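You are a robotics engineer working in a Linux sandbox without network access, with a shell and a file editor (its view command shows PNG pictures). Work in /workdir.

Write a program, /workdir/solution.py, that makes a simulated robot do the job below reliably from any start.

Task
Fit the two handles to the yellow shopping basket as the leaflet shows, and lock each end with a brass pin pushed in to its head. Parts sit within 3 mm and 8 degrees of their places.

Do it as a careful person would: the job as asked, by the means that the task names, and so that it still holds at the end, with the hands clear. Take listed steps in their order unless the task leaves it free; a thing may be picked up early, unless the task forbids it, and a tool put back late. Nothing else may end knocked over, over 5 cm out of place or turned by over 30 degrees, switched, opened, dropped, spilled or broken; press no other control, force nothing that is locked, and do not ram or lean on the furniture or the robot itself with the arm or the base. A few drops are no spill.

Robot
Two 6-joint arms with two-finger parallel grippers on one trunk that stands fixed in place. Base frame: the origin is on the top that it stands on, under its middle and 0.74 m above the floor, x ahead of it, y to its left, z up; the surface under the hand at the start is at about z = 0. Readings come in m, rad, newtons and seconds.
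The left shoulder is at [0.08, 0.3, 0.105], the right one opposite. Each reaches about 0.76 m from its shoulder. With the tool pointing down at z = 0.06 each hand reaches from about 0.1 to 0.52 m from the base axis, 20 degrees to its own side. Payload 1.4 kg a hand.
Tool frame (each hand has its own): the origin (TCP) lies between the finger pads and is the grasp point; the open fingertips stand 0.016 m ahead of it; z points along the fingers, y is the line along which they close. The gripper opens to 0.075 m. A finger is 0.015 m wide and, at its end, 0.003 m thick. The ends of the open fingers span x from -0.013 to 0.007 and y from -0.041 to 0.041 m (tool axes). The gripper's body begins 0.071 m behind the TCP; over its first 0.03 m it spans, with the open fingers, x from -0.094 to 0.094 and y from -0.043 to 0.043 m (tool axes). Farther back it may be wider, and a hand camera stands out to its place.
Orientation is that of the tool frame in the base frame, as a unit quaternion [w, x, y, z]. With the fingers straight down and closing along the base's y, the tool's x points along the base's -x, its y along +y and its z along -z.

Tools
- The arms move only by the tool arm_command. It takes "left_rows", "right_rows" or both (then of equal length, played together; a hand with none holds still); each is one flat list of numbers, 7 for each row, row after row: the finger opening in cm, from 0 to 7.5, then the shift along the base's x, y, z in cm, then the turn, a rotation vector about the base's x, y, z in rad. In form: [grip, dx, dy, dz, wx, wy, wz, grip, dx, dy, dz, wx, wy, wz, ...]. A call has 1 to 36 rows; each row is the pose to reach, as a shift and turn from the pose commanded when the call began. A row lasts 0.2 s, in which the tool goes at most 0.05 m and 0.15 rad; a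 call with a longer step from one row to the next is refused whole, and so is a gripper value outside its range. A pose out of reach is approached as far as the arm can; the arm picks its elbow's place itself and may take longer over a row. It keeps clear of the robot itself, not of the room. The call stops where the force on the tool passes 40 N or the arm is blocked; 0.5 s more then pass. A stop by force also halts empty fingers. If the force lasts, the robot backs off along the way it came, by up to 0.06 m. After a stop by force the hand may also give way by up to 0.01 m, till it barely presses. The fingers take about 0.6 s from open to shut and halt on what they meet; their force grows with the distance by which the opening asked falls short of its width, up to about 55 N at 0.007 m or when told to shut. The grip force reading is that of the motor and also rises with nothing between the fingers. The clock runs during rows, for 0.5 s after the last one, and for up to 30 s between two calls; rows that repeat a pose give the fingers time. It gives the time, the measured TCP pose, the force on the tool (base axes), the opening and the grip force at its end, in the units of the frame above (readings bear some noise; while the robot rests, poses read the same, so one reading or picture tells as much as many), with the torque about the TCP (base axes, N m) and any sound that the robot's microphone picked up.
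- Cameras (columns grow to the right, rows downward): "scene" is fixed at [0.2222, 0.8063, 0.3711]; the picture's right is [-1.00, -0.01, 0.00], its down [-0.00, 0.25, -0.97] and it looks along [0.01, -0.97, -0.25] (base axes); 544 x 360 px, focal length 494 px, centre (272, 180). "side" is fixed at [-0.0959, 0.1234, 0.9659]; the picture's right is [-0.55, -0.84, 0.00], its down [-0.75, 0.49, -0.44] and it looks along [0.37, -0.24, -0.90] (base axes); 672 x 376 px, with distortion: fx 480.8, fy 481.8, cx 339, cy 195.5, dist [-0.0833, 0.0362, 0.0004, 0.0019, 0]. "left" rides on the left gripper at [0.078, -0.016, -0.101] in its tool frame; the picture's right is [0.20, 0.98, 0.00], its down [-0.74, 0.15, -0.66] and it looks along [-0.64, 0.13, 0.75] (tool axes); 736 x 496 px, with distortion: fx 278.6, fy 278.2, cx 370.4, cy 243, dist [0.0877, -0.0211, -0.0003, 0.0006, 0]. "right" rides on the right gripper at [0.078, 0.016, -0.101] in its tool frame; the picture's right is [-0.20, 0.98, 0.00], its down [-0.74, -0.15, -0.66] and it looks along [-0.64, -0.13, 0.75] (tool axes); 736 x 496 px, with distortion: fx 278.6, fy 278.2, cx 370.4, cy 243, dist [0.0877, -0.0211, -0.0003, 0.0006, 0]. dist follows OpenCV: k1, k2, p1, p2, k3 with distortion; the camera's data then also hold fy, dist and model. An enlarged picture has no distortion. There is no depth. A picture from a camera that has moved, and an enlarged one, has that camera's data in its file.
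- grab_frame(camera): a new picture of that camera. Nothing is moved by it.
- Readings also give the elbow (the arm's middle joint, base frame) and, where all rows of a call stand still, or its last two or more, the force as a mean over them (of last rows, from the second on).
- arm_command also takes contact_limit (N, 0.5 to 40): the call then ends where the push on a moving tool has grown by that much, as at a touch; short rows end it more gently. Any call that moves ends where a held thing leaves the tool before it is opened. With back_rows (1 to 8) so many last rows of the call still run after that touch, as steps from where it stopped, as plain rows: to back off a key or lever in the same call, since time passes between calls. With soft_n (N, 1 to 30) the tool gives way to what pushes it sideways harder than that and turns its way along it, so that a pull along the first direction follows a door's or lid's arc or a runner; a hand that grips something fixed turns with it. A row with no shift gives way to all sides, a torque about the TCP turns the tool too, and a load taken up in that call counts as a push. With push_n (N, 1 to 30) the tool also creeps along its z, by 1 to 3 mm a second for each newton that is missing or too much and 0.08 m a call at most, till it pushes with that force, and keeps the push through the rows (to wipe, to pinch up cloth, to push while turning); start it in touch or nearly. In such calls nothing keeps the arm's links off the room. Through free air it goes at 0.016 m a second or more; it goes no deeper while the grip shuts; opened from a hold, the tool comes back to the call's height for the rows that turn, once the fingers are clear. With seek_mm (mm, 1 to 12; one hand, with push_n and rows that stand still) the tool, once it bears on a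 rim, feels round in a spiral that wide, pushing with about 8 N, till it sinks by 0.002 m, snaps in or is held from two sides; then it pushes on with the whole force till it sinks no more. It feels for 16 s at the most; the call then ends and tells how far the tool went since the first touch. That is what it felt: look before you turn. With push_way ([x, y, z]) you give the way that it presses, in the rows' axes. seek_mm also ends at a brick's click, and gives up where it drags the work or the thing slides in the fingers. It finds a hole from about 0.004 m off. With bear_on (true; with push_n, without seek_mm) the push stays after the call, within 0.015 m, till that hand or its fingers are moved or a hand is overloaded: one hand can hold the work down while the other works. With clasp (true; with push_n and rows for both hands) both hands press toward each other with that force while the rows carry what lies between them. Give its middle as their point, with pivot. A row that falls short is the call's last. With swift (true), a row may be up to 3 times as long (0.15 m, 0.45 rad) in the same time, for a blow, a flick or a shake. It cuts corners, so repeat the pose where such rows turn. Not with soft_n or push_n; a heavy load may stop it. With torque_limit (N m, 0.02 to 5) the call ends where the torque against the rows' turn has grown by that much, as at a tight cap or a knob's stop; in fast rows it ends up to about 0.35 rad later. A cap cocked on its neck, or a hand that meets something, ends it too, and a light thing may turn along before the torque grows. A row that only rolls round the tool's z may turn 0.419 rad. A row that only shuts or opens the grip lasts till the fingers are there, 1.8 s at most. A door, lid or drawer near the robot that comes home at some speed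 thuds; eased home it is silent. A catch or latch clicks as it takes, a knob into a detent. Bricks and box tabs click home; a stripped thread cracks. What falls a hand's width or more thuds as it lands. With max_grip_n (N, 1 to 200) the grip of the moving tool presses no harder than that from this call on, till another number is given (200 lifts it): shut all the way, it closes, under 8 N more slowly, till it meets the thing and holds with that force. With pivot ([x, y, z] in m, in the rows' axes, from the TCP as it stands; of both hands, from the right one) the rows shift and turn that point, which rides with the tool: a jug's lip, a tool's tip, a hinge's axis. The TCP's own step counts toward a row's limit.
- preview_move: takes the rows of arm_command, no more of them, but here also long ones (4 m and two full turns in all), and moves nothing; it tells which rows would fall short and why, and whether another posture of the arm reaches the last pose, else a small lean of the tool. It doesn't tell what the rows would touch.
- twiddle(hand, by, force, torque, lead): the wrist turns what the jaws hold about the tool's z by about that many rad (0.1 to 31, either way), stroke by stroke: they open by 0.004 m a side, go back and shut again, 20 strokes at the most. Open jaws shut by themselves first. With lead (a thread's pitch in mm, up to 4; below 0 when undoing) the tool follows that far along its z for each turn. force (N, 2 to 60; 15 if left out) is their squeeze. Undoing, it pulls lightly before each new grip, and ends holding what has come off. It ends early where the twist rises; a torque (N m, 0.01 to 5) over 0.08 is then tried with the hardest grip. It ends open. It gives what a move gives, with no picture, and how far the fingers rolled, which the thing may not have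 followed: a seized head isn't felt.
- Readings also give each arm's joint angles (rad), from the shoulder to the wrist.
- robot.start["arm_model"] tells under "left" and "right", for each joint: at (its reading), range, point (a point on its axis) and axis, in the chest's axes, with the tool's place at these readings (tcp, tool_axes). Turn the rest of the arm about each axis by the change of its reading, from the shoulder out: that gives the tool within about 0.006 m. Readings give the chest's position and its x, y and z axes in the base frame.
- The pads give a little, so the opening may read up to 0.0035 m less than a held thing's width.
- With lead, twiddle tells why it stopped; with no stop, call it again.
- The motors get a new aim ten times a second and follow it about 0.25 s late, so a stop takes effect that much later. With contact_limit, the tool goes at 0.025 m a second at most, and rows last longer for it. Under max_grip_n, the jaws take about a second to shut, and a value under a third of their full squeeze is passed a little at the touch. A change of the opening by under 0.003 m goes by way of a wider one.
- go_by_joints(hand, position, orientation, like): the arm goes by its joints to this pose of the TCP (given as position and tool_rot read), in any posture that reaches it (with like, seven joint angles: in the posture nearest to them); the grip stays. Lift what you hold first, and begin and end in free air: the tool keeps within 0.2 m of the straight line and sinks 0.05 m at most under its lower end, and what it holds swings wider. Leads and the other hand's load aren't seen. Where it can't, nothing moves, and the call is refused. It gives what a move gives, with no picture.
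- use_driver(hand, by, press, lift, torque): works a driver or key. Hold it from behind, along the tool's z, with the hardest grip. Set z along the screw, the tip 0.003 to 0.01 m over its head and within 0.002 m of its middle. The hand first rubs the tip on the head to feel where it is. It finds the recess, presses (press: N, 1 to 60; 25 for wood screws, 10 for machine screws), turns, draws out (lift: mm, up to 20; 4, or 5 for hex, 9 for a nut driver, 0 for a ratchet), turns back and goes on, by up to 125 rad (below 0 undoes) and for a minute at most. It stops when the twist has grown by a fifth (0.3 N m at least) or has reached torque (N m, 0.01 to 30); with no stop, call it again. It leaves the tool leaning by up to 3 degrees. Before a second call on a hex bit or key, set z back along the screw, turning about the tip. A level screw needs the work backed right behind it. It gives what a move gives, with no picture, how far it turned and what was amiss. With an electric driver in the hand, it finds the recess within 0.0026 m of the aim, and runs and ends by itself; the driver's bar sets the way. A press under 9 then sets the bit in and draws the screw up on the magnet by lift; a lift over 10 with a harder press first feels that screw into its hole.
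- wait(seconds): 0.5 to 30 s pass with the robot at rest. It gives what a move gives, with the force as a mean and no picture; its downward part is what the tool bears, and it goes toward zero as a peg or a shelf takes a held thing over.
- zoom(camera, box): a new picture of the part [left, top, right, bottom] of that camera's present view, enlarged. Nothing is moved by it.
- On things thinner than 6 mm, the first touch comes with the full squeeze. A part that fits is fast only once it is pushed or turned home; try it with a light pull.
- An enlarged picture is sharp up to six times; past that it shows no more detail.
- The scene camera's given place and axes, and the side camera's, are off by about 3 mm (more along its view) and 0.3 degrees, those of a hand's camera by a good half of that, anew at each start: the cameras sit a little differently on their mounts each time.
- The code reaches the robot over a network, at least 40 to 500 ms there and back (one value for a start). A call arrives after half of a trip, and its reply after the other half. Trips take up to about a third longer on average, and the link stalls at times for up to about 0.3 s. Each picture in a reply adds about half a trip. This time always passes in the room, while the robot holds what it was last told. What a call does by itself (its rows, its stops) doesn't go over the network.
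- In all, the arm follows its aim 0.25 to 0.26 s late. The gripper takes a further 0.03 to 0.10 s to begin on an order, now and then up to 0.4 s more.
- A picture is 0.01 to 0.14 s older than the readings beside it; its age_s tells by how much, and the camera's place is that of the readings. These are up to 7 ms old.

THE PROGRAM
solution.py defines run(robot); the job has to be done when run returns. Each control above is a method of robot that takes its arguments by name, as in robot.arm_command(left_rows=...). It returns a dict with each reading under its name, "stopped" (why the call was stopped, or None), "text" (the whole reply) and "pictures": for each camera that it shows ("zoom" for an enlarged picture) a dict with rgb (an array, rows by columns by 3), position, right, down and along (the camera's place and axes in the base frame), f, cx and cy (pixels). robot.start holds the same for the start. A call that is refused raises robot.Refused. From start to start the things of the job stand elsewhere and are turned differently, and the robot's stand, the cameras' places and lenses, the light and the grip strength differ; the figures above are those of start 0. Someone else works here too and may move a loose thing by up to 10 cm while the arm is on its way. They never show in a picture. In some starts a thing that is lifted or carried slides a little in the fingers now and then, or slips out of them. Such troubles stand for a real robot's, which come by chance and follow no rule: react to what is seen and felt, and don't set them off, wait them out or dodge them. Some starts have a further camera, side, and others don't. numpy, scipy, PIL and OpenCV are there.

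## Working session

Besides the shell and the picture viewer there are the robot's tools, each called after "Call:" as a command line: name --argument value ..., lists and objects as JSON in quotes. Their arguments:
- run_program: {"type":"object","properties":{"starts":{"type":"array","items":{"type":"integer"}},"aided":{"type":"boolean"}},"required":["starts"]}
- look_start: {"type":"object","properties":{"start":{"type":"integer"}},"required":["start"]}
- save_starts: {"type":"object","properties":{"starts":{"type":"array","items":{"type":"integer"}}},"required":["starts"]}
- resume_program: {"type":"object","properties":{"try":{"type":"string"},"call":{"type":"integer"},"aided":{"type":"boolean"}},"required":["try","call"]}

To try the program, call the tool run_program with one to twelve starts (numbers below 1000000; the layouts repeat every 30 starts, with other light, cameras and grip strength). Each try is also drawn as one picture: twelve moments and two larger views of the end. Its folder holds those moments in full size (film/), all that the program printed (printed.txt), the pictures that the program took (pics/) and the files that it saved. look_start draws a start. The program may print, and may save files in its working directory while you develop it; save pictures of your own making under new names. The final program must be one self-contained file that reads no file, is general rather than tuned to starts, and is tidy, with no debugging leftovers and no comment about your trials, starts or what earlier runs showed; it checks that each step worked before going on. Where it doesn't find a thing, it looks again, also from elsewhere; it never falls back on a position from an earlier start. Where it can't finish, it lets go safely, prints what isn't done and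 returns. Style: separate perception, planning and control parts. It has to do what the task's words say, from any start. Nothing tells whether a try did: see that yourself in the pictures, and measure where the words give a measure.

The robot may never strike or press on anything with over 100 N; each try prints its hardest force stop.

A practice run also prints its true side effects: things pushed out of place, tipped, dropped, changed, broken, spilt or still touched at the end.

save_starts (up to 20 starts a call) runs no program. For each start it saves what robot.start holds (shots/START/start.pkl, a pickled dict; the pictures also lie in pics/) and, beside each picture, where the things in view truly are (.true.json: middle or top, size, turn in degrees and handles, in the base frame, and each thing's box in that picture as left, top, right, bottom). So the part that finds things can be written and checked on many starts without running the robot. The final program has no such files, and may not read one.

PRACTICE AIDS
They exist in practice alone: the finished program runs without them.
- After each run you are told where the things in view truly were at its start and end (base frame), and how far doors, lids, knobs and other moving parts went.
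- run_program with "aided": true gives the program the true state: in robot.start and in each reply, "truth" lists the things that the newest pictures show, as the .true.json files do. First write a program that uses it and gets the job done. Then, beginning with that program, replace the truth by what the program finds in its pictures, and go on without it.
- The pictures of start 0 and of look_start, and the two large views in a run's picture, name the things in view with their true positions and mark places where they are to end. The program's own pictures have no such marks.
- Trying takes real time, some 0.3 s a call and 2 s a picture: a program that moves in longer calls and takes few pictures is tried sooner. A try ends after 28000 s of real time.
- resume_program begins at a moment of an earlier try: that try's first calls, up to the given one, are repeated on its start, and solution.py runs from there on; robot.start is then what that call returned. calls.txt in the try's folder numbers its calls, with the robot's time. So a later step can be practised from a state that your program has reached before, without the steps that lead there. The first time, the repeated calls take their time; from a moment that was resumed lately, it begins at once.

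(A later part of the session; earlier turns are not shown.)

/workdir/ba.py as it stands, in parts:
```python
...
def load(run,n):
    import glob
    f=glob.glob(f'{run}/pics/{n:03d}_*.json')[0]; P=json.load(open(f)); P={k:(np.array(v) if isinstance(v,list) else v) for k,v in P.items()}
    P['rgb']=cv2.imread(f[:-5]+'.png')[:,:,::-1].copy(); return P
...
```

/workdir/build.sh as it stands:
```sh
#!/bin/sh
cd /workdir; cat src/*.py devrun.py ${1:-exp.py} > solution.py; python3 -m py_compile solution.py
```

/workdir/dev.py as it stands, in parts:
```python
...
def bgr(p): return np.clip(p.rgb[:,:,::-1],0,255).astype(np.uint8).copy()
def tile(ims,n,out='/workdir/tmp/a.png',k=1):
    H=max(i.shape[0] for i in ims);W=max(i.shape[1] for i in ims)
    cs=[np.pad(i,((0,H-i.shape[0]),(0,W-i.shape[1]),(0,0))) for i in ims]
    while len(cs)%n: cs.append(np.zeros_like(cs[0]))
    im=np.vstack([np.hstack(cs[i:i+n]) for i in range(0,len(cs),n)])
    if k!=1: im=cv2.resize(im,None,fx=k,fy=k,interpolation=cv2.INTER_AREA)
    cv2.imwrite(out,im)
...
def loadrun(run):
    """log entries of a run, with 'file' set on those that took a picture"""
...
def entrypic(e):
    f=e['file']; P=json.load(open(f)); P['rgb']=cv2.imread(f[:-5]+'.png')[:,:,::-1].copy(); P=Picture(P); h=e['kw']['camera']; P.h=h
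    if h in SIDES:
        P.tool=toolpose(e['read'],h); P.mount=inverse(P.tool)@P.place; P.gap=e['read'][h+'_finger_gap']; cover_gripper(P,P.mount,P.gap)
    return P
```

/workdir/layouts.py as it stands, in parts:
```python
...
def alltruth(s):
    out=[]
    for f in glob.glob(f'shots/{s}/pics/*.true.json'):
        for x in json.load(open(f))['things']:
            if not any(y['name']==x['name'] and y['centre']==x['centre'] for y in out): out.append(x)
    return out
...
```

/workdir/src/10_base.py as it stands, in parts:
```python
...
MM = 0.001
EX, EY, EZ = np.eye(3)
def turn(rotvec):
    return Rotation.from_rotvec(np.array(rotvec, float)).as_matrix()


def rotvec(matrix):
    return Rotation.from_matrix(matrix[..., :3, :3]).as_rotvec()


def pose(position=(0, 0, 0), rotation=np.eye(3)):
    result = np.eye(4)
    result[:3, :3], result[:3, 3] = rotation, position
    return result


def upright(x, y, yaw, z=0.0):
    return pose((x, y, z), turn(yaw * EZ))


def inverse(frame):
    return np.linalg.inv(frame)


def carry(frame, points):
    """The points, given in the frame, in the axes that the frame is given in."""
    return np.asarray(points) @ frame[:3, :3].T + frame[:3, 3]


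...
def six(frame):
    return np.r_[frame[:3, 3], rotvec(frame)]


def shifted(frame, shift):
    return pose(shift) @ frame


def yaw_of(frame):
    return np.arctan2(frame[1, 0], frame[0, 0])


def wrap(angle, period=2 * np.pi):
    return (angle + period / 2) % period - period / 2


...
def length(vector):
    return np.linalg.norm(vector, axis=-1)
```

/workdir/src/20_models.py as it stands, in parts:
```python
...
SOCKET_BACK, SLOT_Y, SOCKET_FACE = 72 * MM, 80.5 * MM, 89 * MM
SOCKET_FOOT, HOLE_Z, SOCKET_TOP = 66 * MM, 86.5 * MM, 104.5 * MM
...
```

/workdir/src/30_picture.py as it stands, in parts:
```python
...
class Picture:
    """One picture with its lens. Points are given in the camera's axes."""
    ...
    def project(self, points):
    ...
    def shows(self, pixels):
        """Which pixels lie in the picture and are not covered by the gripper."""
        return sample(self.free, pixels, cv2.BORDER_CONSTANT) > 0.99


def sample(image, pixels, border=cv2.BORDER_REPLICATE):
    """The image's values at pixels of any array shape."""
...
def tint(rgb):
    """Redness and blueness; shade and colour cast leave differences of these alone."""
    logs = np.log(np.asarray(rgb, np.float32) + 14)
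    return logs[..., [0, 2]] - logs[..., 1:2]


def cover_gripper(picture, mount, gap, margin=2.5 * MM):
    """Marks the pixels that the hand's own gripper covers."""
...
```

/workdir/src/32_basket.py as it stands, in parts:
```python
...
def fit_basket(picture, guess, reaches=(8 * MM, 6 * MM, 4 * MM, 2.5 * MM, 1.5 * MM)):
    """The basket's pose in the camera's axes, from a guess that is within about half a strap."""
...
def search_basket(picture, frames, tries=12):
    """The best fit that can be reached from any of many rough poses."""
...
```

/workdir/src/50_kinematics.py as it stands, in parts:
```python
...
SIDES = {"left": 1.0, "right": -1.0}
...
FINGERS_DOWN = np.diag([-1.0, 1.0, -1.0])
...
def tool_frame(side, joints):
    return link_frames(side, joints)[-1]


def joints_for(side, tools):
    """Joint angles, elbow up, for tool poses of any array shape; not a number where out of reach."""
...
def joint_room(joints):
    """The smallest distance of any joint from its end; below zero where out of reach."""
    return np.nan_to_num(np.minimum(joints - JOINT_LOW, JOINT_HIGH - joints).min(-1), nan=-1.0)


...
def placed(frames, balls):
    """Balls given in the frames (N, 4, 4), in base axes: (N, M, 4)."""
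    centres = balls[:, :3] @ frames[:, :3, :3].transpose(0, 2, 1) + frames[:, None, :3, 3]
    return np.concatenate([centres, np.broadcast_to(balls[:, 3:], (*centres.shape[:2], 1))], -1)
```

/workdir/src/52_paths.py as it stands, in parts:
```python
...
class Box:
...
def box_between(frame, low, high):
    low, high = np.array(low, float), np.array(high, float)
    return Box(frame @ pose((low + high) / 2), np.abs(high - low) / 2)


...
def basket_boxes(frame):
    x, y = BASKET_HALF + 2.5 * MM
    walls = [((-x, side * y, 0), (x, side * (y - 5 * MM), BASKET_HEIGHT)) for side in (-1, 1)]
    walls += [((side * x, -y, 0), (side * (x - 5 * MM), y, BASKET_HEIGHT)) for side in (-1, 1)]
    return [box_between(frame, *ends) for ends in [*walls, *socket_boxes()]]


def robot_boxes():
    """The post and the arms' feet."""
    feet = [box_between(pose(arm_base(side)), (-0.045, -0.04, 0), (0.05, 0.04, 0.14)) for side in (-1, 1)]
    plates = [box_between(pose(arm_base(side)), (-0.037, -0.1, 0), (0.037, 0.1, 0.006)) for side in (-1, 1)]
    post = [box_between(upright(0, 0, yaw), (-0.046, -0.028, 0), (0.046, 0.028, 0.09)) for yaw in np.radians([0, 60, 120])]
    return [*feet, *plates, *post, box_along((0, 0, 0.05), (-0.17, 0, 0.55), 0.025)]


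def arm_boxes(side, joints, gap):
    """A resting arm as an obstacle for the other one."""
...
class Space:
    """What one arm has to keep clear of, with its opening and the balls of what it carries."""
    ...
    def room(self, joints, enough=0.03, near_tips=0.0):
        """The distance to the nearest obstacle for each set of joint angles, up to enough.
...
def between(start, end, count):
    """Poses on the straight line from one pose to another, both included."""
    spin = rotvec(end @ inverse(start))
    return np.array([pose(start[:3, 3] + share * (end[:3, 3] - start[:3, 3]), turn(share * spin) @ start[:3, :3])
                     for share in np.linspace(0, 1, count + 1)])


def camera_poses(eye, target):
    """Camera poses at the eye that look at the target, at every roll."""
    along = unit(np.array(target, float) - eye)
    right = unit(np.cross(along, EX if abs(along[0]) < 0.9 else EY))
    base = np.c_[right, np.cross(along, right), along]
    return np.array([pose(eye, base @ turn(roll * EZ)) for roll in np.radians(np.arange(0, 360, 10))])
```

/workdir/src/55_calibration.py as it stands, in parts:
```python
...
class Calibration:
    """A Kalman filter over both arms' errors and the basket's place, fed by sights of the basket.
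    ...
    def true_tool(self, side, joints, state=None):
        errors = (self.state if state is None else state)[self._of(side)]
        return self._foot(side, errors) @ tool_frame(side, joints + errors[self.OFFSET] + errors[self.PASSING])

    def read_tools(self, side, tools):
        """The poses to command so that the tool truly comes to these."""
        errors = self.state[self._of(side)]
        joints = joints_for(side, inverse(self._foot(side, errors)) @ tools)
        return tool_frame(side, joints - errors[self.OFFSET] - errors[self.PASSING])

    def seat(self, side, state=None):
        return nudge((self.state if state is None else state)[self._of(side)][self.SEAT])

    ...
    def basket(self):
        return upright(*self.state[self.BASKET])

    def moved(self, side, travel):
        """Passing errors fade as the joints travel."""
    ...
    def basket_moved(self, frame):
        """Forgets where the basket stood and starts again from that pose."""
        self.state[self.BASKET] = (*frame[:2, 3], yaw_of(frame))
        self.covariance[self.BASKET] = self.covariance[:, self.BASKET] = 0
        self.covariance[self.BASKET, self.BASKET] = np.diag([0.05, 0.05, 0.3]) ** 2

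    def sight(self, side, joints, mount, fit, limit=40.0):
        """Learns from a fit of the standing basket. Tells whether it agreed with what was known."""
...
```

```bash
cd /workdir; cat runs/008_start4/pics/009_left.json; cat > src/70_arm.py <<'E'


# =============================================================================
# Control: one arm
# =============================================================================

class Stuck(Exception):
    """A step did not work."""


OPEN = 0.075


class Arm:
    """Moves one arm and takes its camera's pictures. It is given true poses and corrects for the readings' errors."""

    def __init__(self, robot, name, calibration):
        self.robot, self.name, self.side, self.calibration = robot, name, SIDES[name], calibration
        self.angles = None
        self.read(robot.start)
        self.opening = min(OPEN, self.gap)
        self.given_mount = inverse(self.reading) @ Picture(robot.start["pictures"][name]).place

    def read(self, reply):
        w, *xyz = reply[f"{self.name}_tool_rot"]
        self.reading = pose(reply[f"{self.name}_position"], Rotation.from_quat([*xyz, w]).as_matrix())
        before, self.angles = self.angles, joints_for(self.side, self.reading)
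        if before is not None:
            self.calibration.moved(self.side, self.angles - before)
        self.gap = reply[f"{self.name}_finger_gap"]
        self.force = np.array(reply[f"{self.name}_contact_force"])
        self.reply = reply

    @property
    def tool(self):
        return self.calibration.true_tool(self.side, self.angles)

    @property
    def joints(self):
        return joints_for(self.side, self.tool)

    @property
    def mount(self):
        return self.given_mount @ self.calibration.seat(self.side)

    @property
    def camera(self):
        return self.tool @ self.mount

    def rows(self, origin, poses):
        steps = [(self.opening * 100, *(100 * (p[:3, 3] - origin[:3, 3])), *rotvec(p @ inverse(origin))) for p in poses]
        return {f"{self.name}_rows": [round(float(value), 5) for step in steps for value in step]}

    def follow(self, tools, **options):
        """Plays the poses as rows. Tells whether all of them were played."""
        origin, poses = self.reading, self.calibration.read_tools(self.side, np.array(tools))
        if np.isnan(poses).any():
            return False
        while len(poses):
            turns = length(rotvec(poses[:36] @ inverse(origin)))
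            count = int(np.argmax(np.r_[turns > 2.4, True]))
            self.read(self.robot.arm_command(**self.rows(origin, poses[:count]), **options))
            if self.reply["stopped"] or any("out of reach" in key for key in self.reply):
                return False
            origin, poses = poses[count - 1], poses[count:]
        return True

    def along_joints(self, corners, speed=1.0):
        """Poses one row apart on a way through joint space, slower at both of its ends."""
        fine = np.concatenate([np.linspace(a, b, 200) for a, b in zip(corners, corners[1:])])
        tools = tool_frame(self.side, fine)
        effort = np.maximum.reduce([length(np.diff(tools[:, :3, 3], axis=0)) / 0.04,
                                    length(rotvec(tools[1:] @ inverse(tools[:-1]))) / 0.13,
                                    np.abs(np.diff(fine, axis=0)).max(1) / 0.16]) / speed
        done = np.r_[0, np.cumsum(effort)]
        marks = np.linspace(0, done[-1], int(done[-1]) + 2)
        marks = np.sort(np.r_[marks[1:], marks[1] / 3, marks[-1] - marks[1] / 3])
        return tools[np.minimum(np.searchsorted(done, marks), len(tools) - 1)]

    def line(self, goal, step=0.015, **options):
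        start = self.tool
        count = max(length(goal[:3, 3] - start[:3, 3]) / step, length(rotvec(goal @ inverse(start))) / 0.08)
        return self.follow(between(start, goal, int(count) + 1)[1:], **options)

    def settle(self, goal, within=0.6 * MM, tries=4, point=(0, 0, 0)):
        """Corrects what friction leaves between the tool's point and that of the goal."""
        for _ in range(tries):
            miss = carry(goal, point) - carry(self.tool, point)
            twisted = length(rotvec(goal @ inverse(self.tool))) > 0.015
            if length(miss) < within and not twisted:
                break
            self.line(goal if twisted else shifted(self.tool, miss))

    def grip(self, opening, **options):
        self.opening = float(np.clip(opening, 0, OPEN))
        self.read(self.robot.arm_command(**self.rows(np.eye(4), [np.eye(4)]), **options))

    def picture(self):
        return self._picture(self.robot.grab_frame(camera=self.name)["pictures"][self.name])

    def zoom(self, whole, points, margin=8):
        """An enlarged picture of the points (camera axes); whole is a plain picture of this camera."""
        pixels = whole.project(np.asarray(points))
        size = np.array([whole.width, whole.height], float)
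        low, high = np.clip(pixels.min(0) - margin, 0, size), np.clip(pixels.max(0) + margin, 0, size)
        half = size / 2 * np.clip(((high - low) / size).max(), 1 / 6, 0.9)
        middle = np.clip((low + high) / 2, half, size - half)
        box = [int(round(value)) for value in (*(middle - half), *(middle + half))]
        return self._picture(self.robot.zoom(camera=self.name, box=box)["pictures"]["zoom"])

    def _picture(self, data):
        picture = Picture(data)
        cover_gripper(picture, self.mount, self.gap)
        return picture
E
cat > devrun.py <<'E'

import pickle
np.set_printoptions(precision=4,suppress=True,linewidth=160)
class Tap:
    """development wrapper: records every call"""
    def __init__(s,robot): s.r=robot; s.start=robot.start; s.Refused=robot.Refused; s.log=[]; s.last={k:v for k,v in robot.start.items() if k not in('pictures','text','arm_model')}; s.truth=robot.start.get('truth'); s.n=0; s.note=''; s.extra=None
    def __getattr__(s,name):
        if name.startswith('__'): raise AttributeError(name)
        def call(**kw):
            s.n+=1
            r=getattr(s.r,name)(**kw)
            if 'left_position' in r: s.last={k:v for k,v in r.items() if k not in('pictures','text','truth')}
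            if r.get('truth'): s.truth=r['truth']
            odd={k:r[k] for k in r if not k.startswith(('left_','right_','chest','left joints','right joints')) and k not in('time','stopped','text','pictures','truth')}
            if name not in('grab_frame','zoom') and (r.get('stopped') or odd): print('   [call',s.n,name,r.get('stopped'),odd,']')
            s.log.append(dict(n=s.n,name=name,kw=kw,read=s.last,truth=r.get('truth'),text=r['text'],note=s.note,extra=s.extra() if s.extra else None))
            return r
        return call
    def save(s): pickle.dump(s.log,open('dump.pkl','wb'))
def things(t,name): return [x for x in t if x['name']==name]
def tframe(x,z=0): return upright(x['centre'][0],x['centre'][1],wrap(np.radians(x['yaw']+90),np.pi),z)
def truth_boxes(t,skip=()):
    B=robot_boxes()
    for x in t:
        if any(x is k for k in skip): continue
        f=upright(x['centre'][0],x['centre'][1],np.radians(x['yaw']),x['centre'][2]); h=np.array(x['size'])/2
        if x['name']=='shopping basket': B+=basket_boxes(tframe(x))
        elif x['name']=='brass pin': B.append(Box(f,np.array([.006,.015,.006])))
        elif x['name']=='leaflet': B.append(Box(f@pose((0,-.0965,-.133),turn(-.47*EX))@pose((0,.01,.15)),np.array([.21,.01,.15])))
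        else: B.append(Box(f,h))
    return B
RNG=np.random.default_rng(0)
def goq(arm,space,q,margin=0.015):
    path=space.path(arm.joints,q,margin,RNG)
    if path is None: print('no path'); return False
    return arm.follow(arm.along_joints(path))
def ori(yaw,tilt=0,side=0): return turn([0,0,np.radians(yaw)])@turn([0,-np.radians(tilt),0])@turn([np.radians(side),0,0])@FINGERS_DOWN
def mmdeg(T): return (six(T)*[1e3,1e3,1e3,57.3,57.3,57.3]).round(1)
class Lab:
    def __init__(s,robot,saved=None):
        s.robot=robot; s.t=robot.truth; s.cal=Calibration()
        if saved:
            d=pickle.load(open(saved,'rb')); robot.start=dict(robot.start,pictures=d['pics']); s.t=d['t']
        s.arms={h:Arm(robot,h,s.cal) for h in SIDES}; s.skip=[]; s.more=[]; s.load={h:np.zeros((0,4)) for h in SIDES}; s.v={}
        s.pics={h:robot.start['pictures'][h] for h in SIDES}
        s.cal.basket_moved(tframe(things(s.t,'shopping basket')[0])); s.first=True
        if saved:
            s.cal.state,s.cal.covariance=d['cal']; s.first=False; s.skip=d['skip']; s.more=[Box(*b) for b in d['more']]; s.load=d['load']; s.v=d['v']
            for h,a in s.arms.items(): a.given_mount,a.opening=d[h]
        robot.extra=lambda:{h:(a.tool,a.mount) for h,a in s.arms.items()}|{'basket':s.cal.basket}
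    def save(s,name):
        print('checkpoint',name,'call',s.robot.n)
        pickle.dump(dict(pics=s.pics,t=s.t,cal=(s.cal.state,s.cal.covariance),skip=s.skip,more=[(b.frame,b.half) for b in s.more],load=s.load,v=s.v,**{h:(a.given_mount,a.opening) for h,a in s.arms.items()}),open(name+'.pkl','wb'))
    def space(s,h):
        o=s.arms['right' if h=='left' else 'left']
        return Space(SIDES[h],truth_boxes(s.t,s.skip)+s.more+arm_boxes(o.side,o.joints,o.gap),s.arms[h].gap,s.load[h])
    def go(s,h,T,margin=0.015):
        q=joints_for(SIDES[h],T); print('go',h,q.round(2),'room',s.space(h).room(q))
        assert goq(s.arms[h],s.space(h),q,margin)
    def park(s,h): s.go(h,pose((0.33,0.33*SIDES[h],0.27),ori(0,35)))
    def look(s,h,eye,target,roll=None):
        a=s.arms[h]; cams=camera_poses(np.array(eye),np.array(target))@pose((0,0,0),turn(-0.25*EX))
        q=joints_for(a.side,cams@inverse(a.mount)); ok=np.flatnonzero((joint_room(q)>0.12)&(s.space(h).room(q)>0.02))
        if not len(ok): print('no view',h,eye); return False
        q=q[ok[np.abs(q[ok,5]-(a.joints[5] if roll is None else roll)).argmin()]]
        return goq(a,s.space(h),q)
    def see(s,h,learn=True):
        a=s.arms[h]; P=a.picture(); g=inverse(a.camera)@s.cal.basket
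        f=fit_basket(P,g)
        if not f.good:
            c=[pose((0,0,0),turn([x,y,0]))@g@upright(0,0,fl) for fl in ((0,np.pi) if s.first else (0,)) for x in np.radians(np.arange(-6,6.1,1)) for y in np.radians(np.arange(-6,6.1,1))]
            f=search_basket(P,np.array(c),tries=6)
        if s.first and f.good:
            b=a.camera@f.frame; s.cal.basket_moved(upright(*b[:2,3],yaw_of(b))); s.first=False
        ok=f.good and learn and s.cal.sight(a.side,a.angles,a.given_mount,f)
        print('see',h,'like %.2f'%f.likeness,f.edges,ok,'chi %.1f'%getattr(s.cal,'surprise',0),mmdeg(a.camera@f.frame))
        return P,f
    def calibrate(s,h):
        b=s.cal.basket[:3,3]; k=SIDES[h]
        for d,roll in (((-.04,.10*k,.40),-1.5*k),((-.06,.17*k,.36),0),((0.0,.12*k,.38),1.5*k),((-.08,0,.36),1.2*k)):
            if s.look(h,b+d,b+(0,0,.05),roll): s.see(h)
def run(robot):
    robot=Tap(robot)
    try: go(robot)
    finally: robot.save()
E
cat > exp.py <<'E'
def handle_balls():
    a=np.linspace(0,np.pi,14); arch=np.c_[.05*np.cos(a),0*a,.062+.05*np.sin(a)]
    legs=np.array([(x,0,z) for x in(-.05,.05) for z in np.arange(.007,.06,.011)])
    return np.c_[np.r_[arch,legs],np.full(len(arch)+len(legs),.007)]
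def go(robot):
    L=Lab(robot); L.more=[box_between(upright(0.188,-0.155,np.radians(-6)),(-.072,-.045,0),(.072,.045,.024))]
    for h in SIDES: L.park(h)
    for h in SIDES: L.arms[h].grip(.03); L.calibrate(h); L.park(h)
    L.save('cal')
    a=L.arms['left']; r=L.arms['right']
    x=max(things(L.t,'basket handle'),key=lambda x:x['centre'][1]); H=tframe(x,.005)
    phi=np.radians(30); G=pose((-.05*np.sin(phi),0,.062+.05*np.cos(phi)),ori(0,30))
    L.go('left',H@G@pose((0,0,-.045))); a.settle(H@G@pose((0,0,-.045))); robot.note='pregrasp'; P=a.picture()
    a.line(H@G); a.settle(H@G); robot.note='open'; a.picture()
    a.grip(0); print('gap',a.gap,a.force); robot.note='shut'; P=a.picture()
    inhand=inverse(a.tool)@H; L.v['inhand']=inhand
    a.line(shifted(a.tool,(0,0,.05)),step=.008); print(a.force); robot.note='lifted'; P=a.picture(); print(things(robot.truth,'basket handle'))
    L.skip=[x]; L.load['left']=placed(inhand[None],handle_balls())[0]
    B=L.cal.basket; B=upright(*B[:2,3],wrap(yaw_of(B),np.pi))
    T=B@pose((0,SLOT_Y,SOCKET_TOP+.02))@inverse(inhand)
    L.go('left',T); a.settle(T); robot.note='hover'; P,f=L.see('left')
    for X in(-.05,.05): a.zoom(P,carry(inverse(a.camera)@B,[(X+d,SLOT_Y+d,SOCKET_TOP+.01) for d in(-.025,.025)]))
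    print(things(robot.truth,'basket handle'),'expected',carry(a.tool@inhand,(0,0,.0595)))
    for eye in ((0,-.06,.27),(-.03,-.1,.2)):
      if L.look('right',carry(B,eye),carry(B,(0,SLOT_Y,.13))):
        P,f=L.see('right'); r.zoom(P,carry(inverse(r.camera)@B,[(-.07,SLOT_Y,.1),(.07,SLOT_Y,.1),(0,SLOT_Y,.24)]))
        for X in(-.05,.05): r.zoom(P,carry(inverse(r.camera)@B,[(X+d,SLOT_Y,SOCKET_TOP+.025+d) for d in(-.025,.025)]))
    L.save('hover')
E
./build.sh
```

```text
{"position": [0.2856, 0.2617, 0.3136], "right": [0.8678, -0.3893, 0.3087], "down": [-0.4784, -0.4868, 0.7309], "along": [-0.1342, -0.7819, -0.6087], "f": 278.6, "cx": 370.4, "cy": 243.0, "fy": 278.2, "dist": [0.0877, -0.0211, -0.0003, 0.0006, 0], "model": "radial", "age_s": 0.068}
```

Call:
run_program --starts '[4]' --aided true

```text
start 4: the program ran to its end; ended at 76 s after 58 calls; force stops 0; side effects: shop handle is still touched; picture: runs/010_start4/film.png
truly, at the start (base frame, m): shopping basket middle [0.29, 0.06, 0.055], turned -90.0 degrees; basket handle middle [0.232, 0.252, 0.065], turned -105.0 degrees; brass pin middle [0.179, 0.183, 0.006], turned 66.0 degrees; brass pin middle [0.356, 0.186, 0.006], turned -8.0 degrees; basket handle middle [0.191, -0.13, 0.065], turned -96.0 degrees; brass pin middle [0.1, 0.061, 0.006], turned 173.0 degrees; brass pin middle [0.328, -0.09, 0.006], turned 86.0 degrees; wing nut middle [0.325, 0.395, 0.01], turned -20.0 degrees; strap guide middle [0.265, 0.37, 0.017], turned -90.0 degrees; handle holder middle [0.238, 0.276, 0.012], turned -105.0 degrees; brass spacer middle [0.265, 0.425, 0.011], turned -90.0 degrees; wing nut middle [0.325, 0.47, 0.01], turned -70.0 degrees; roller middle [0.2, 0.385,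 0.011], turned -90.0 degrees; brass spacer middle [0.265, 0.475, 0.011], turned -90.0 degrees; leaflet middle [0.517, 0.057, 0.133], turned -91.0 degrees; roller middle [0.2, 0.455, 0.011], turned -90.0 degrees
truly, at the end (base frame, m): shopping basket middle [0.29, 0.06, 0.055], turned -90.0 degrees; basket handle middle [0.285, 0.14, 0.18], turned -89.0 degrees; brass pin middle [0.179, 0.183, 0.006], turned 66.0 degrees; brass pin middle [0.356, 0.186, 0.006], turned -8.0 degrees; basket handle middle [0.191, -0.13, 0.065], turned -96.0 degrees; brass pin middle [0.1, 0.061, 0.006], turned 173.0 degrees; brass pin middle [0.328, -0.09, 0.006], turned 86.0 degrees; leaflet middle [0.517, 0.057, 0.133], turned -91.0 degrees; handle holder middle [0.238, 0.276, 0.012], turned -105.0 degrees; handle holder middle [0.188, -0.155, 0.012], turned -96.0 degrees; strap guide middle [0.265, 0.37, 0.017], turned -90.0 degrees; roller middle [0.2, 0.385, 0.011], turned -90.0 degrees; wing nut middle [0.325, 0.395, 0.01], turned -20.0 degrees; brass spacer middle [0.265, 0.425, 0.011], turned -90.0 degrees; roller middle [0.2, 0.455, 0.011], turned -90.0 degrees; brass spacer middle [0.265, 0.475, 0.011], turned -90.0 degrees
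6]
see left like 0.93 281 True chi 1.0 [283.   54.6   0.1   0.   -0.1  -1.3]
see left like 0.90 240 True chi 2.1 [282.3  54.5   0.2  -0.2   0.2  -1.5]
go left [ 0.14 -0.25  1.51  1.27 -0.08 -0.12] room [0.03]
see right like 0.94 244 True chi 4.4 [291.4  62.4   0.2  -0.1   0.1   0.8]
see right like 0.94 256 True chi 3.3 [291.1  62.1   0.5  -0.1   0.    0.6]
see right like 0.91 235 True chi 1.7 [291.1  62.5  -0.3  -0.1  -0.1   0.6]
see right like 0.89 225 True chi 0.8 [291.   62.4  -0.    0.1   0.1   0.6]
go right [-0.14 -0.25  1.51  1.27  0.08  0.12] room [0.03]
checkpoint cal call 24
go left [-0.28 -0.87  2.26  1.23  0.01  0.02] room [0.0101]
   [call 31 arm_command None {'left hand out of reach, approached as far as the arm can': "row 3 (row 3: the arm would meet the robot's body; short by 0.014 m and 0.0 rad)"} ]
   [call 32 arm_command None {'left hand out of reach, approached as far as the arm can': "row 1 (row 1: the arm would meet the robot's body; short by 0.008 m and 0.0 rad)"} ]
   [call 33 arm_command None {'left hand out of reach, approached as far as the arm can': "row 1 (row 1: the arm would meet the robot's body; short by 0.008 m and 0.0 rad)"} ]
   [call 34 arm_command None {'left hand out of reach, approached as far as the arm can': "row 1 (row 1: the arm would meet the robot's body; short by 0.008 m and 0.0 rad)"} ]
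   [call 35 arm_command None {'left hand out of reach, approached as far as the arm can': "row 1 (row 1: the arm would meet the robot's body; short by 0.007 m and 0.0 rad)"} ]
gap 0.0063 [-0.4 -0.1  0.8]
[ 0.5  0.7 -2.5]
[{'name': 'basket handle', 'centre': [0.229, 0.252, 0.11], 'size': [0.007, 0.114, 0.119], 'yaw': -105.0, 'tilt': 1, 'foot_top_z': [0.051, 0.17]}, {'name': 'basket handle', 'centre': [0.191, -0.13, 0.065], 'size': [0.007, 0.114, 0.119], 'yaw': -96.0, 'tilt': 0, 'foot_top_z': [0.005, 0.124]}]
go left [-0.81 -0.2   1.54  1.42  0.38  0.75] room [0.0185]
see left like 0.98 190 True chi 5.4 [290.6  62.2   1.2   0.1   0.6   0.6]
[{'name': 'basket handle', 'centre': [0.285, 0.14, 0.18], 'size': [0.007, 0.114, 0.119], 'yaw': -89.0, 'tilt': 1, 'foot_top_z': [0.119, 0.241]}, {'name': 'basket handle', 'centre': [0.191, -0.13, 0.065], 'size': [0.007, 0.114, 0.119], 'yaw': -96.0, 'tilt': 0, 'foot_top_z': [0.005, 0.124]}] expected [0.2888 0.142  0.1819]
see right like 0.95 284 True chi 3.9 [290.   60.8   0.    0.1  -0.    0.3]
see right like 0.97 287 True chi 1.4 [289.7  60.8   0.   -0.   -0.    0.2]
checkpoint hover call 58
```

```bash
cd /workdir; python3 -c "
from dev import *
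L=[e for e in loadrun(10) if 'file' in e]
for e in L: print(e['n'],e['name'],e['kw'],e['note'],e['file'][-16:])
P=[bgr(entrypic(e)) for e in L]
tile(P[8:15],3,'tmp/a.png',.75); tile(P[15:],3,'tmp/b.png',.75)
"
```

```text
5 grab_frame {'camera': 'left'}  cs/006_left.json
8 grab_frame {'camera': 'left'}  cs/010_left.json
11 grab_frame {'camera': 'left'}  cs/014_left.json
13 grab_frame {'camera': 'left'}  cs/017_left.json
17 grab_frame {'camera': 'right'}  s/022_right.json
19 grab_frame {'camera': 'right'}  s/024_right.json
21 grab_frame {'camera': 'right'}  s/026_right.json
23 grab_frame {'camera': 'right'}  s/029_right.json
30 grab_frame {'camera': 'left'} pregrasp cs/037_left.json
36 grab_frame {'camera': 'left'} open cs/044_left.json
38 grab_frame {'camera': 'left'} shut cs/046_left.json
40 grab_frame {'camera': 'left'} lifted cs/049_left.json
46 grab_frame {'camera': 'left'} hover cs/056_left.json
47 zoom {'camera': 'left', 'box': [336, 0, 458, 83]} hover cs/057_zoom.json
48 zoom {'camera': 'left', 'box': [306, 87, 428, 169]} hover cs/058_zoom.json
50 grab_frame {'camera': 'right'} hover s/060_right.json
51 zoom {'camera': 'right', 'box': [292, 56, 599, 263]} hover cs/061_zoom.json
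52 zoom {'camera': 'right', 'box': [298, 42, 421, 125]} hover cs/062_zoom.json
53 zoom {'camera': 'right', 'box': [324, 193, 447, 277]} hover cs/063_zoom.json
55 grab_frame {'camera': 'right'} hover s/066_right.json
56 zoom {'camera': 'right', 'box': [275, 39, 611, 266]} hover cs/067_zoom.json
57 zoom {'camera': 'right', 'box': [293, 29, 477, 154]} hover cs/068_zoom.json
58 zoom {'camera': 'right', 'box': [290, 197, 433, 294]} hover cs/069_zoom.json
```

View /workdir/tmp/a.png

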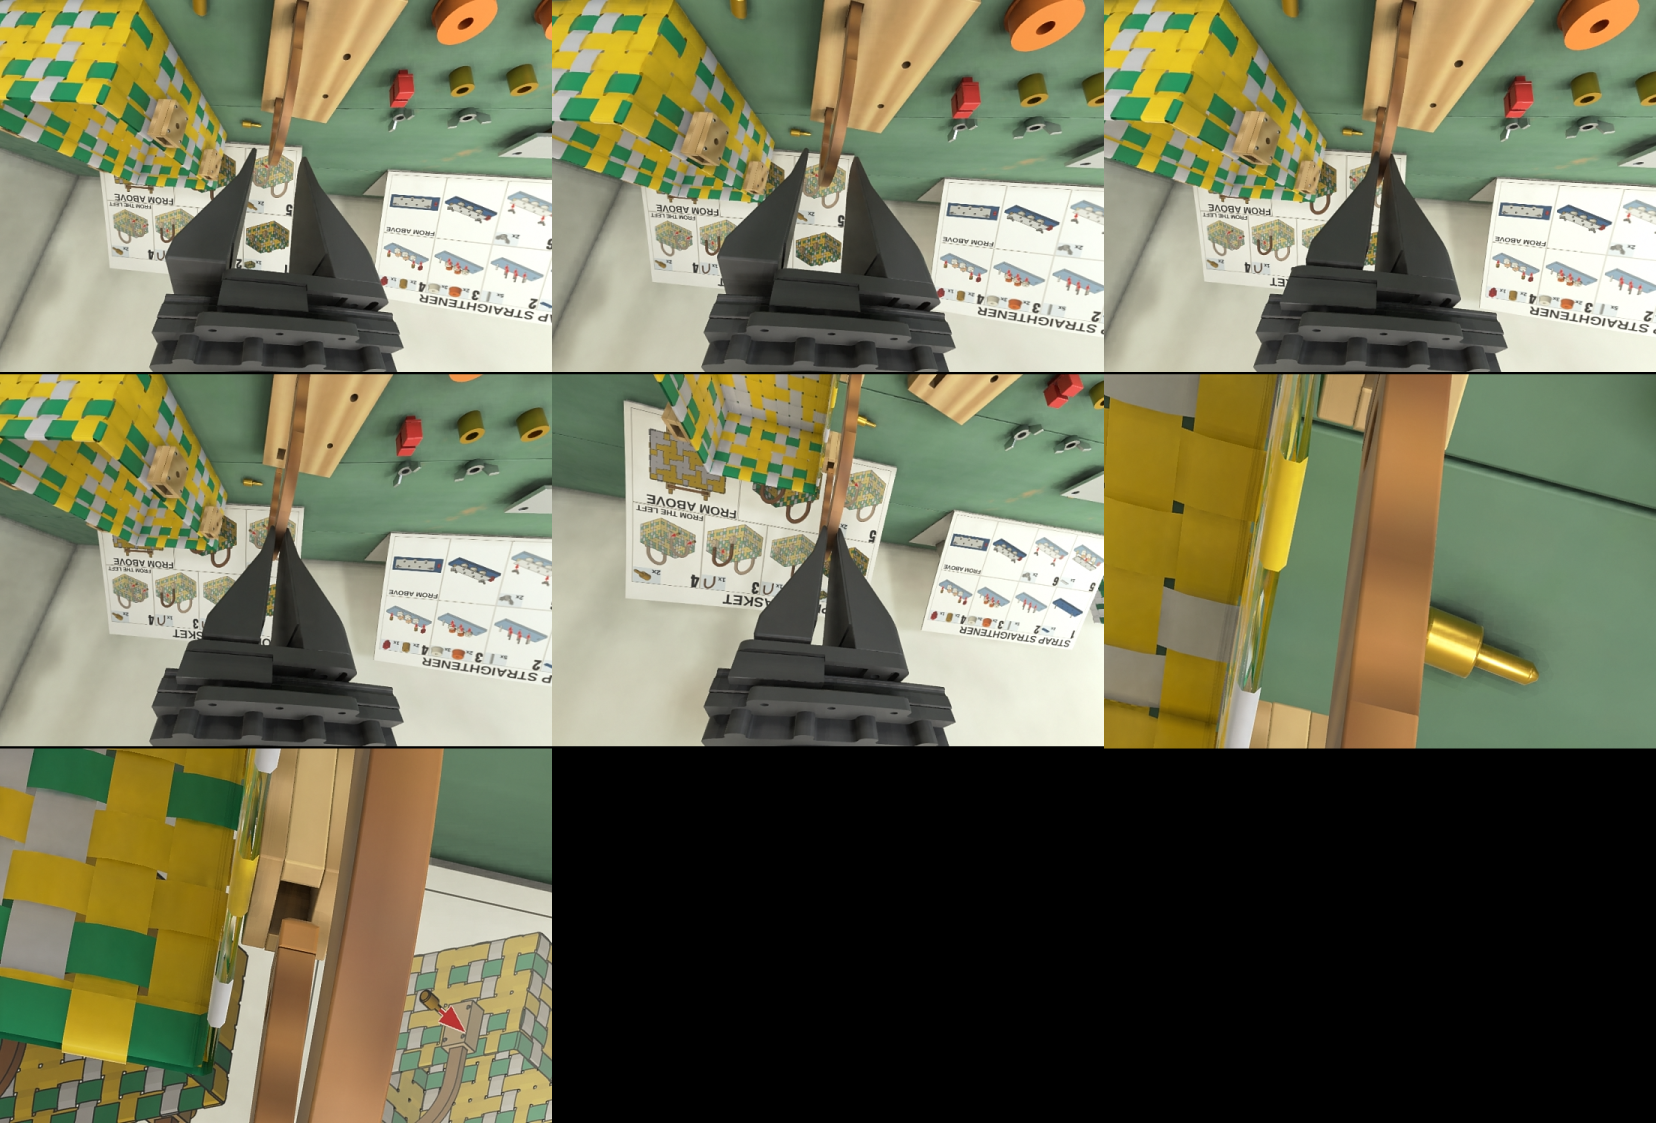

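View /workdir/tmp/b.png

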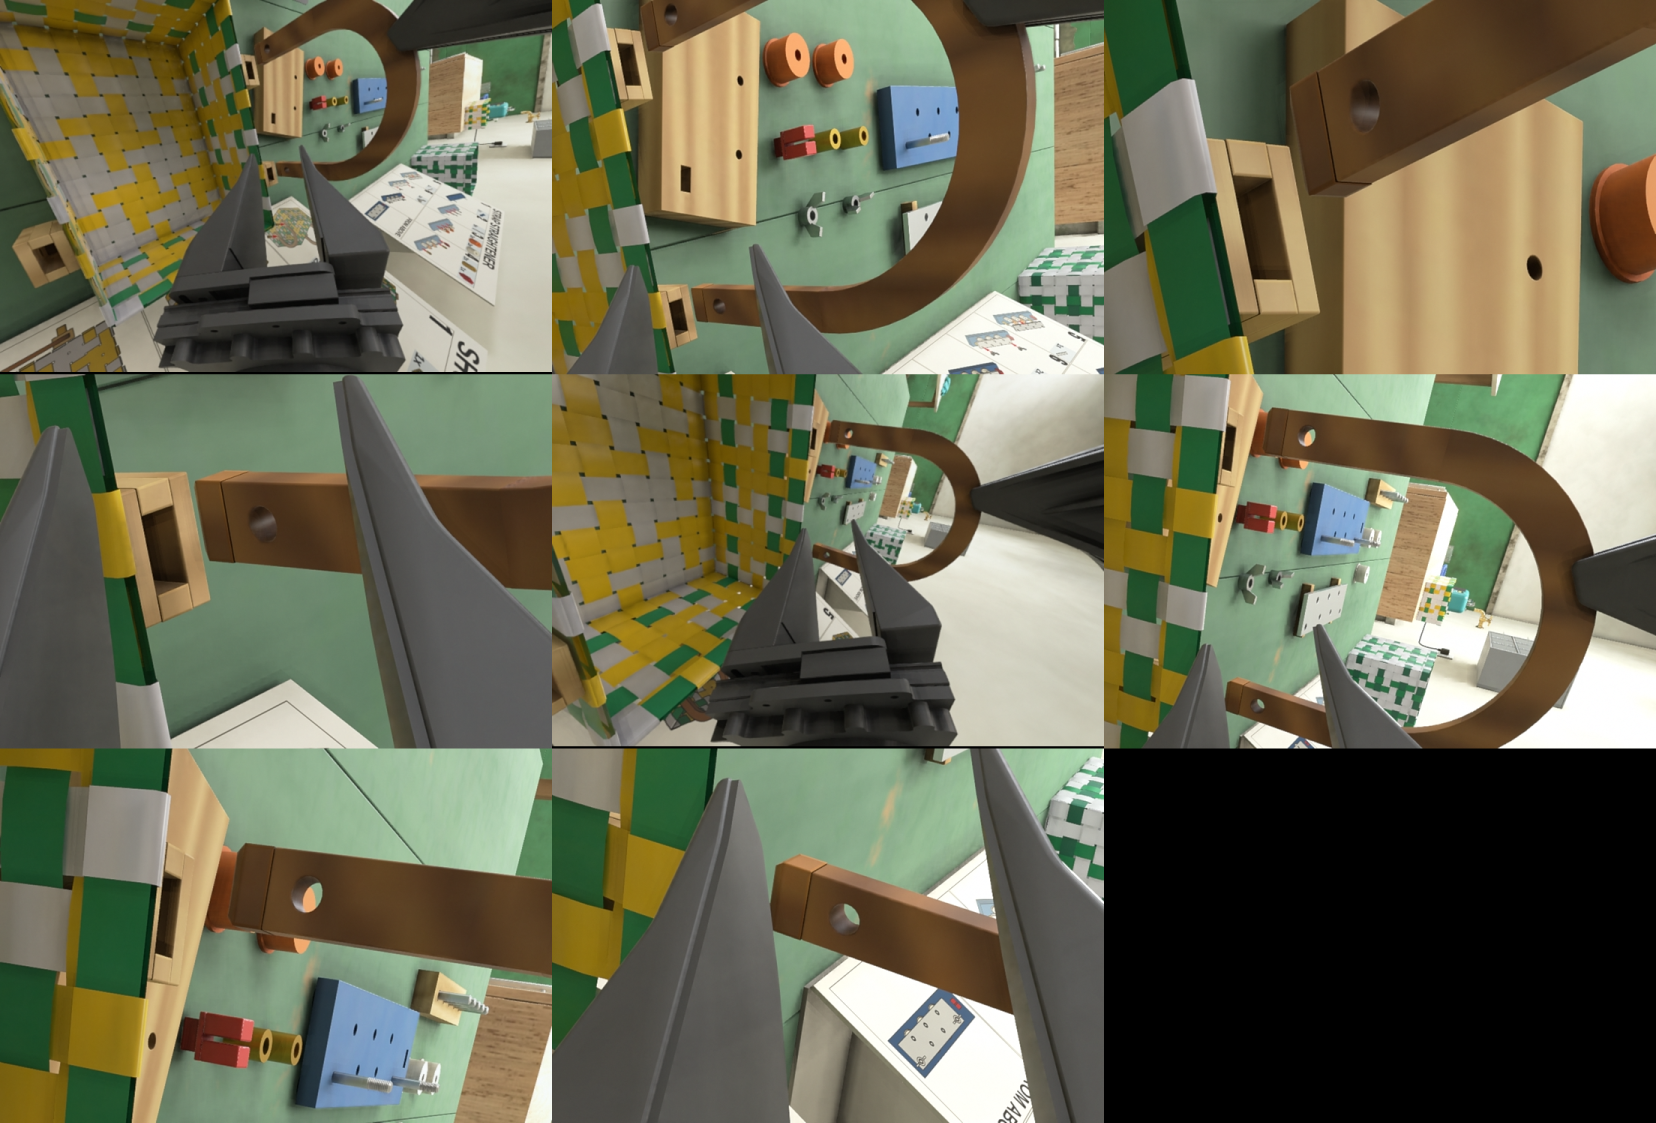

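```bash
cd /workdir; python3 - <<'E'
from dev import *
L=[e for e in loadrun(10) if 'file' in e]
ims=[]
# rectify second-camera zooms on to the handle's front face
for i in (16,20):
    e=L[i]; P=entrypic(e); W=entrypic(L[i-1]); tool,mount=e['extra']['right']; B=e['extra']['basket']
    f=fit_basket(W,inverse(tool@mount)@B); T=f.frame
    if wrap(yaw_of(B))**2>2: T=T@upright(0,0,np.pi)
    k=6; xs=np.arange(-75,75,1/k); zs=np.arange(250,100,-1/k)
    pts=np.stack([*np.meshgrid(xs,zs)],-1); pts=np.stack([pts[...,0],0*pts[...,0]+76.5,pts[...,1]],-1)*MM
    im=sample(P.rgb,P.project(carry(T,pts)))[:,:,::-1].astype(np.uint8).copy()
    for g in range(-70,75,10): cv2.line(im,((g+75)*k,0),((g+75)*k,900),(255,255,255) if g%50==0 else (160,160,160),1)
    for g in range(100,250,10): cv2.line(im,(0,(250-g)*k),(900,(250-g)*k),(255,255,255) if g%50==0 else (160,160,160),1)
    ims.append(im)
tile(ims,2)
E
```

```text
(no output)
```

View /workdir/tmp/a.png

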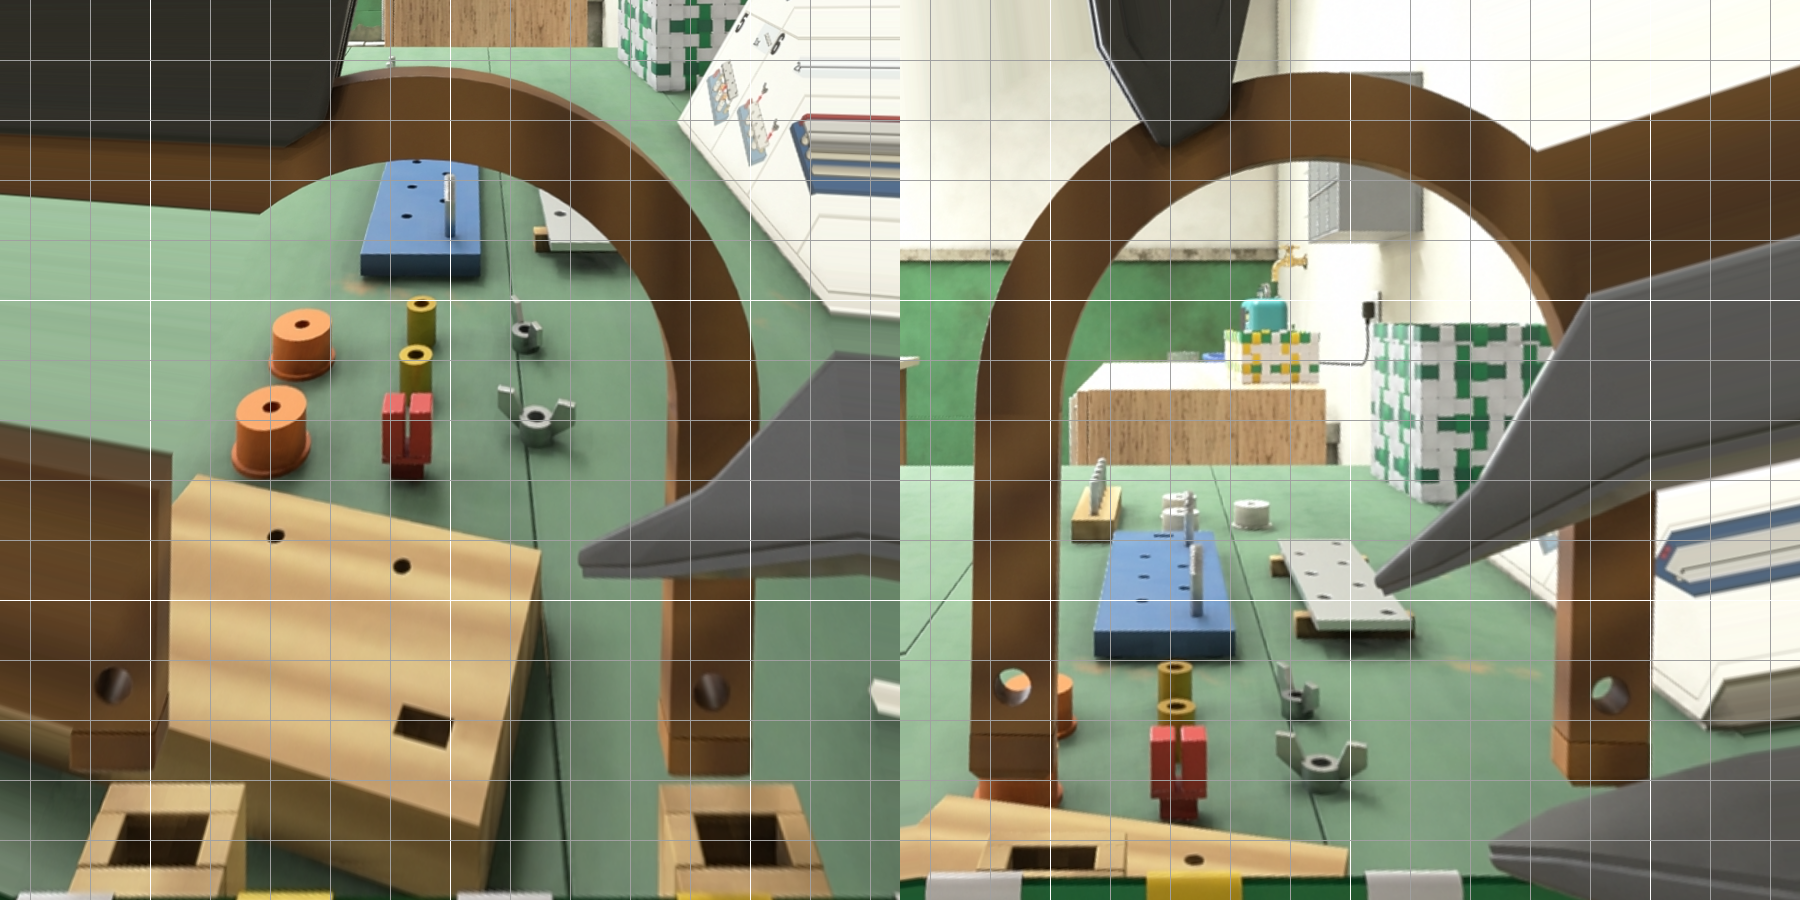

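```bash
cd /workdir; cat > t.py <<'E'
from layouts import *
import matplotlib
E
python3 t.py 2>&1 | tail -1; cat > t.py <<'E'
from layouts import *
plot=np.full((900,1400,3),255,np.uint8); plot2=plot.copy()
def put(im,t,col):
    for r,b in np.reshape(t,(-1,2)): cv2.circle(im,(int(700+r*600),int(150-b*400)),2,col,-1)
for s in range(30):
    t=alltruth(s)
    for f in sorted(glob.glob(f'shots/{s}/pics/000_*.png')):
        P=json.load(open(f[:-4]+'.json')); P['rgb']=cv2.imread(f)[:,:,::-1].copy(); P=Picture(P); V=inverse(P.place)
        T=tint(cv2.blur(P.rgb,(3,3)))
        g=T[(T[...,0]<-.12)&(T[...,0]>-.55)&(T[...,1]<-.05)&(T[...,1]>-.55)]
        if len(g)<3000: continue
        tab=np.median(g,0); row=f'{s} {f[-9:-4]} table {tab.round(2)}'
        put(plot,tab,(0,160,0))
        if 'left' in f or 'right' in f:
            gr=np.median(T[400:440,330:410].reshape(-1,2),0); row+=f' grip {gr.round(2)}'; put(plot,gr,(0,0,0)); put(plot2,gr-tab+(-.3,-.3),(0,0,0))
        for x in t:
            F=upright(*x['centre'][:2],np.radians(x['yaw']+90))
            if x['name']=='basket handle': a=np.linspace(0,np.pi,20); p=np.r_[np.c_[.05*np.cos(a),0*a,.067+.05*np.sin(a)]]; col=(0,0,200)
            elif x['name']=='handle holder': p=np.array([(u,v,.024) for u in np.linspace(-.06,.06,5) for v in(-.01,0,.01)]); col=(200,100,0)
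            elif x['name']=='brass pin': p=np.array([(u,0,.0055) for u in np.linspace(-.005,.005,3)]); col=(0,200,230)
            elif x['name']=='roller': p=np.array([(.008,0,.02),(-.008,0,.02)]); col=(255,0,255)
            else: continue
            uv=P.project(carry(V@F,p)); ok=P.shows(uv)
            if ok.sum()<2: continue
            v=np.median(sample(tint(P.rgb),uv[ok]),0); put(plot,v,col); put(plot2,v-tab+(-.3,-.3),col)
        if s<6: print(row)
for im in(plot,plot2):
    for r in np.arange(-1,1.1,.2): cv2.line(im,(int(700+r*600),0),(int(700+r*600),900),(200,200,200)); cv2.putText(im,'%.1f'%r,(int(700+r*600),20),0,.5,(0,0,0))
    for b in np.arange(-1.8,.3,.2): cv2.line(im,(0,int(150-b*400)),(1400,int(150-b*400)),(200,200,200)); cv2.putText(im,'%.1f'%b,(310,int(150-b*400)),0,.5,(0,0,0))
tile([plot[:,300:],plot2[:,300:]],2,k=.8)
E
python3 t.py
```

```text
ModuleNotFoundError: No module named 'matplotlib'
0 _left table [-0.21 -0.17] grip [ 0.   -0.01]
0 right table [-0.14 -0.24] grip [ 0.08 -0.06]
0 scene table [-0.18 -0.21]
0 _side table [-0.21 -0.2 ]
1 _left table [-0.24 -0.16] grip [-0.04  0.01]
1 right table [-0.21 -0.21] grip [-0.   -0.03]
1 scene table [-0.2  -0.19]
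1 _side table [-0.21 -0.2 ]
2 _left table [-0.13 -0.28] grip [ 0.07 -0.11]
2 right table [-0.16 -0.29] grip [ 0.04 -0.11]
2 scene table [-0.14 -0.29]
2 _side table [-0.13 -0.28]
3 _left table [-0.17 -0.21] grip [ 0.04 -0.04]
3 right table [-0.16 -0.24] grip [ 0.06 -0.06]
3 scene table [-0.14 -0.24]
3 _side table [-0.15 -0.24]
4 _left table [-0.21 -0.2 ] grip [-0.01 -0.02]
4 right table [-0.21 -0.21] grip [ 0.   -0.03]
4 scene table [-0.15 -0.26]
4 _side table [-0.17 -0.2 ]
5 _left table [-0.16 -0.23] grip [ 0.03 -0.05]
5 right table [-0.19 -0.22] grip [ 0.02 -0.04]
5 scene table [-0.15 -0.25]
5 _side table [-0.17 -0.21]
```

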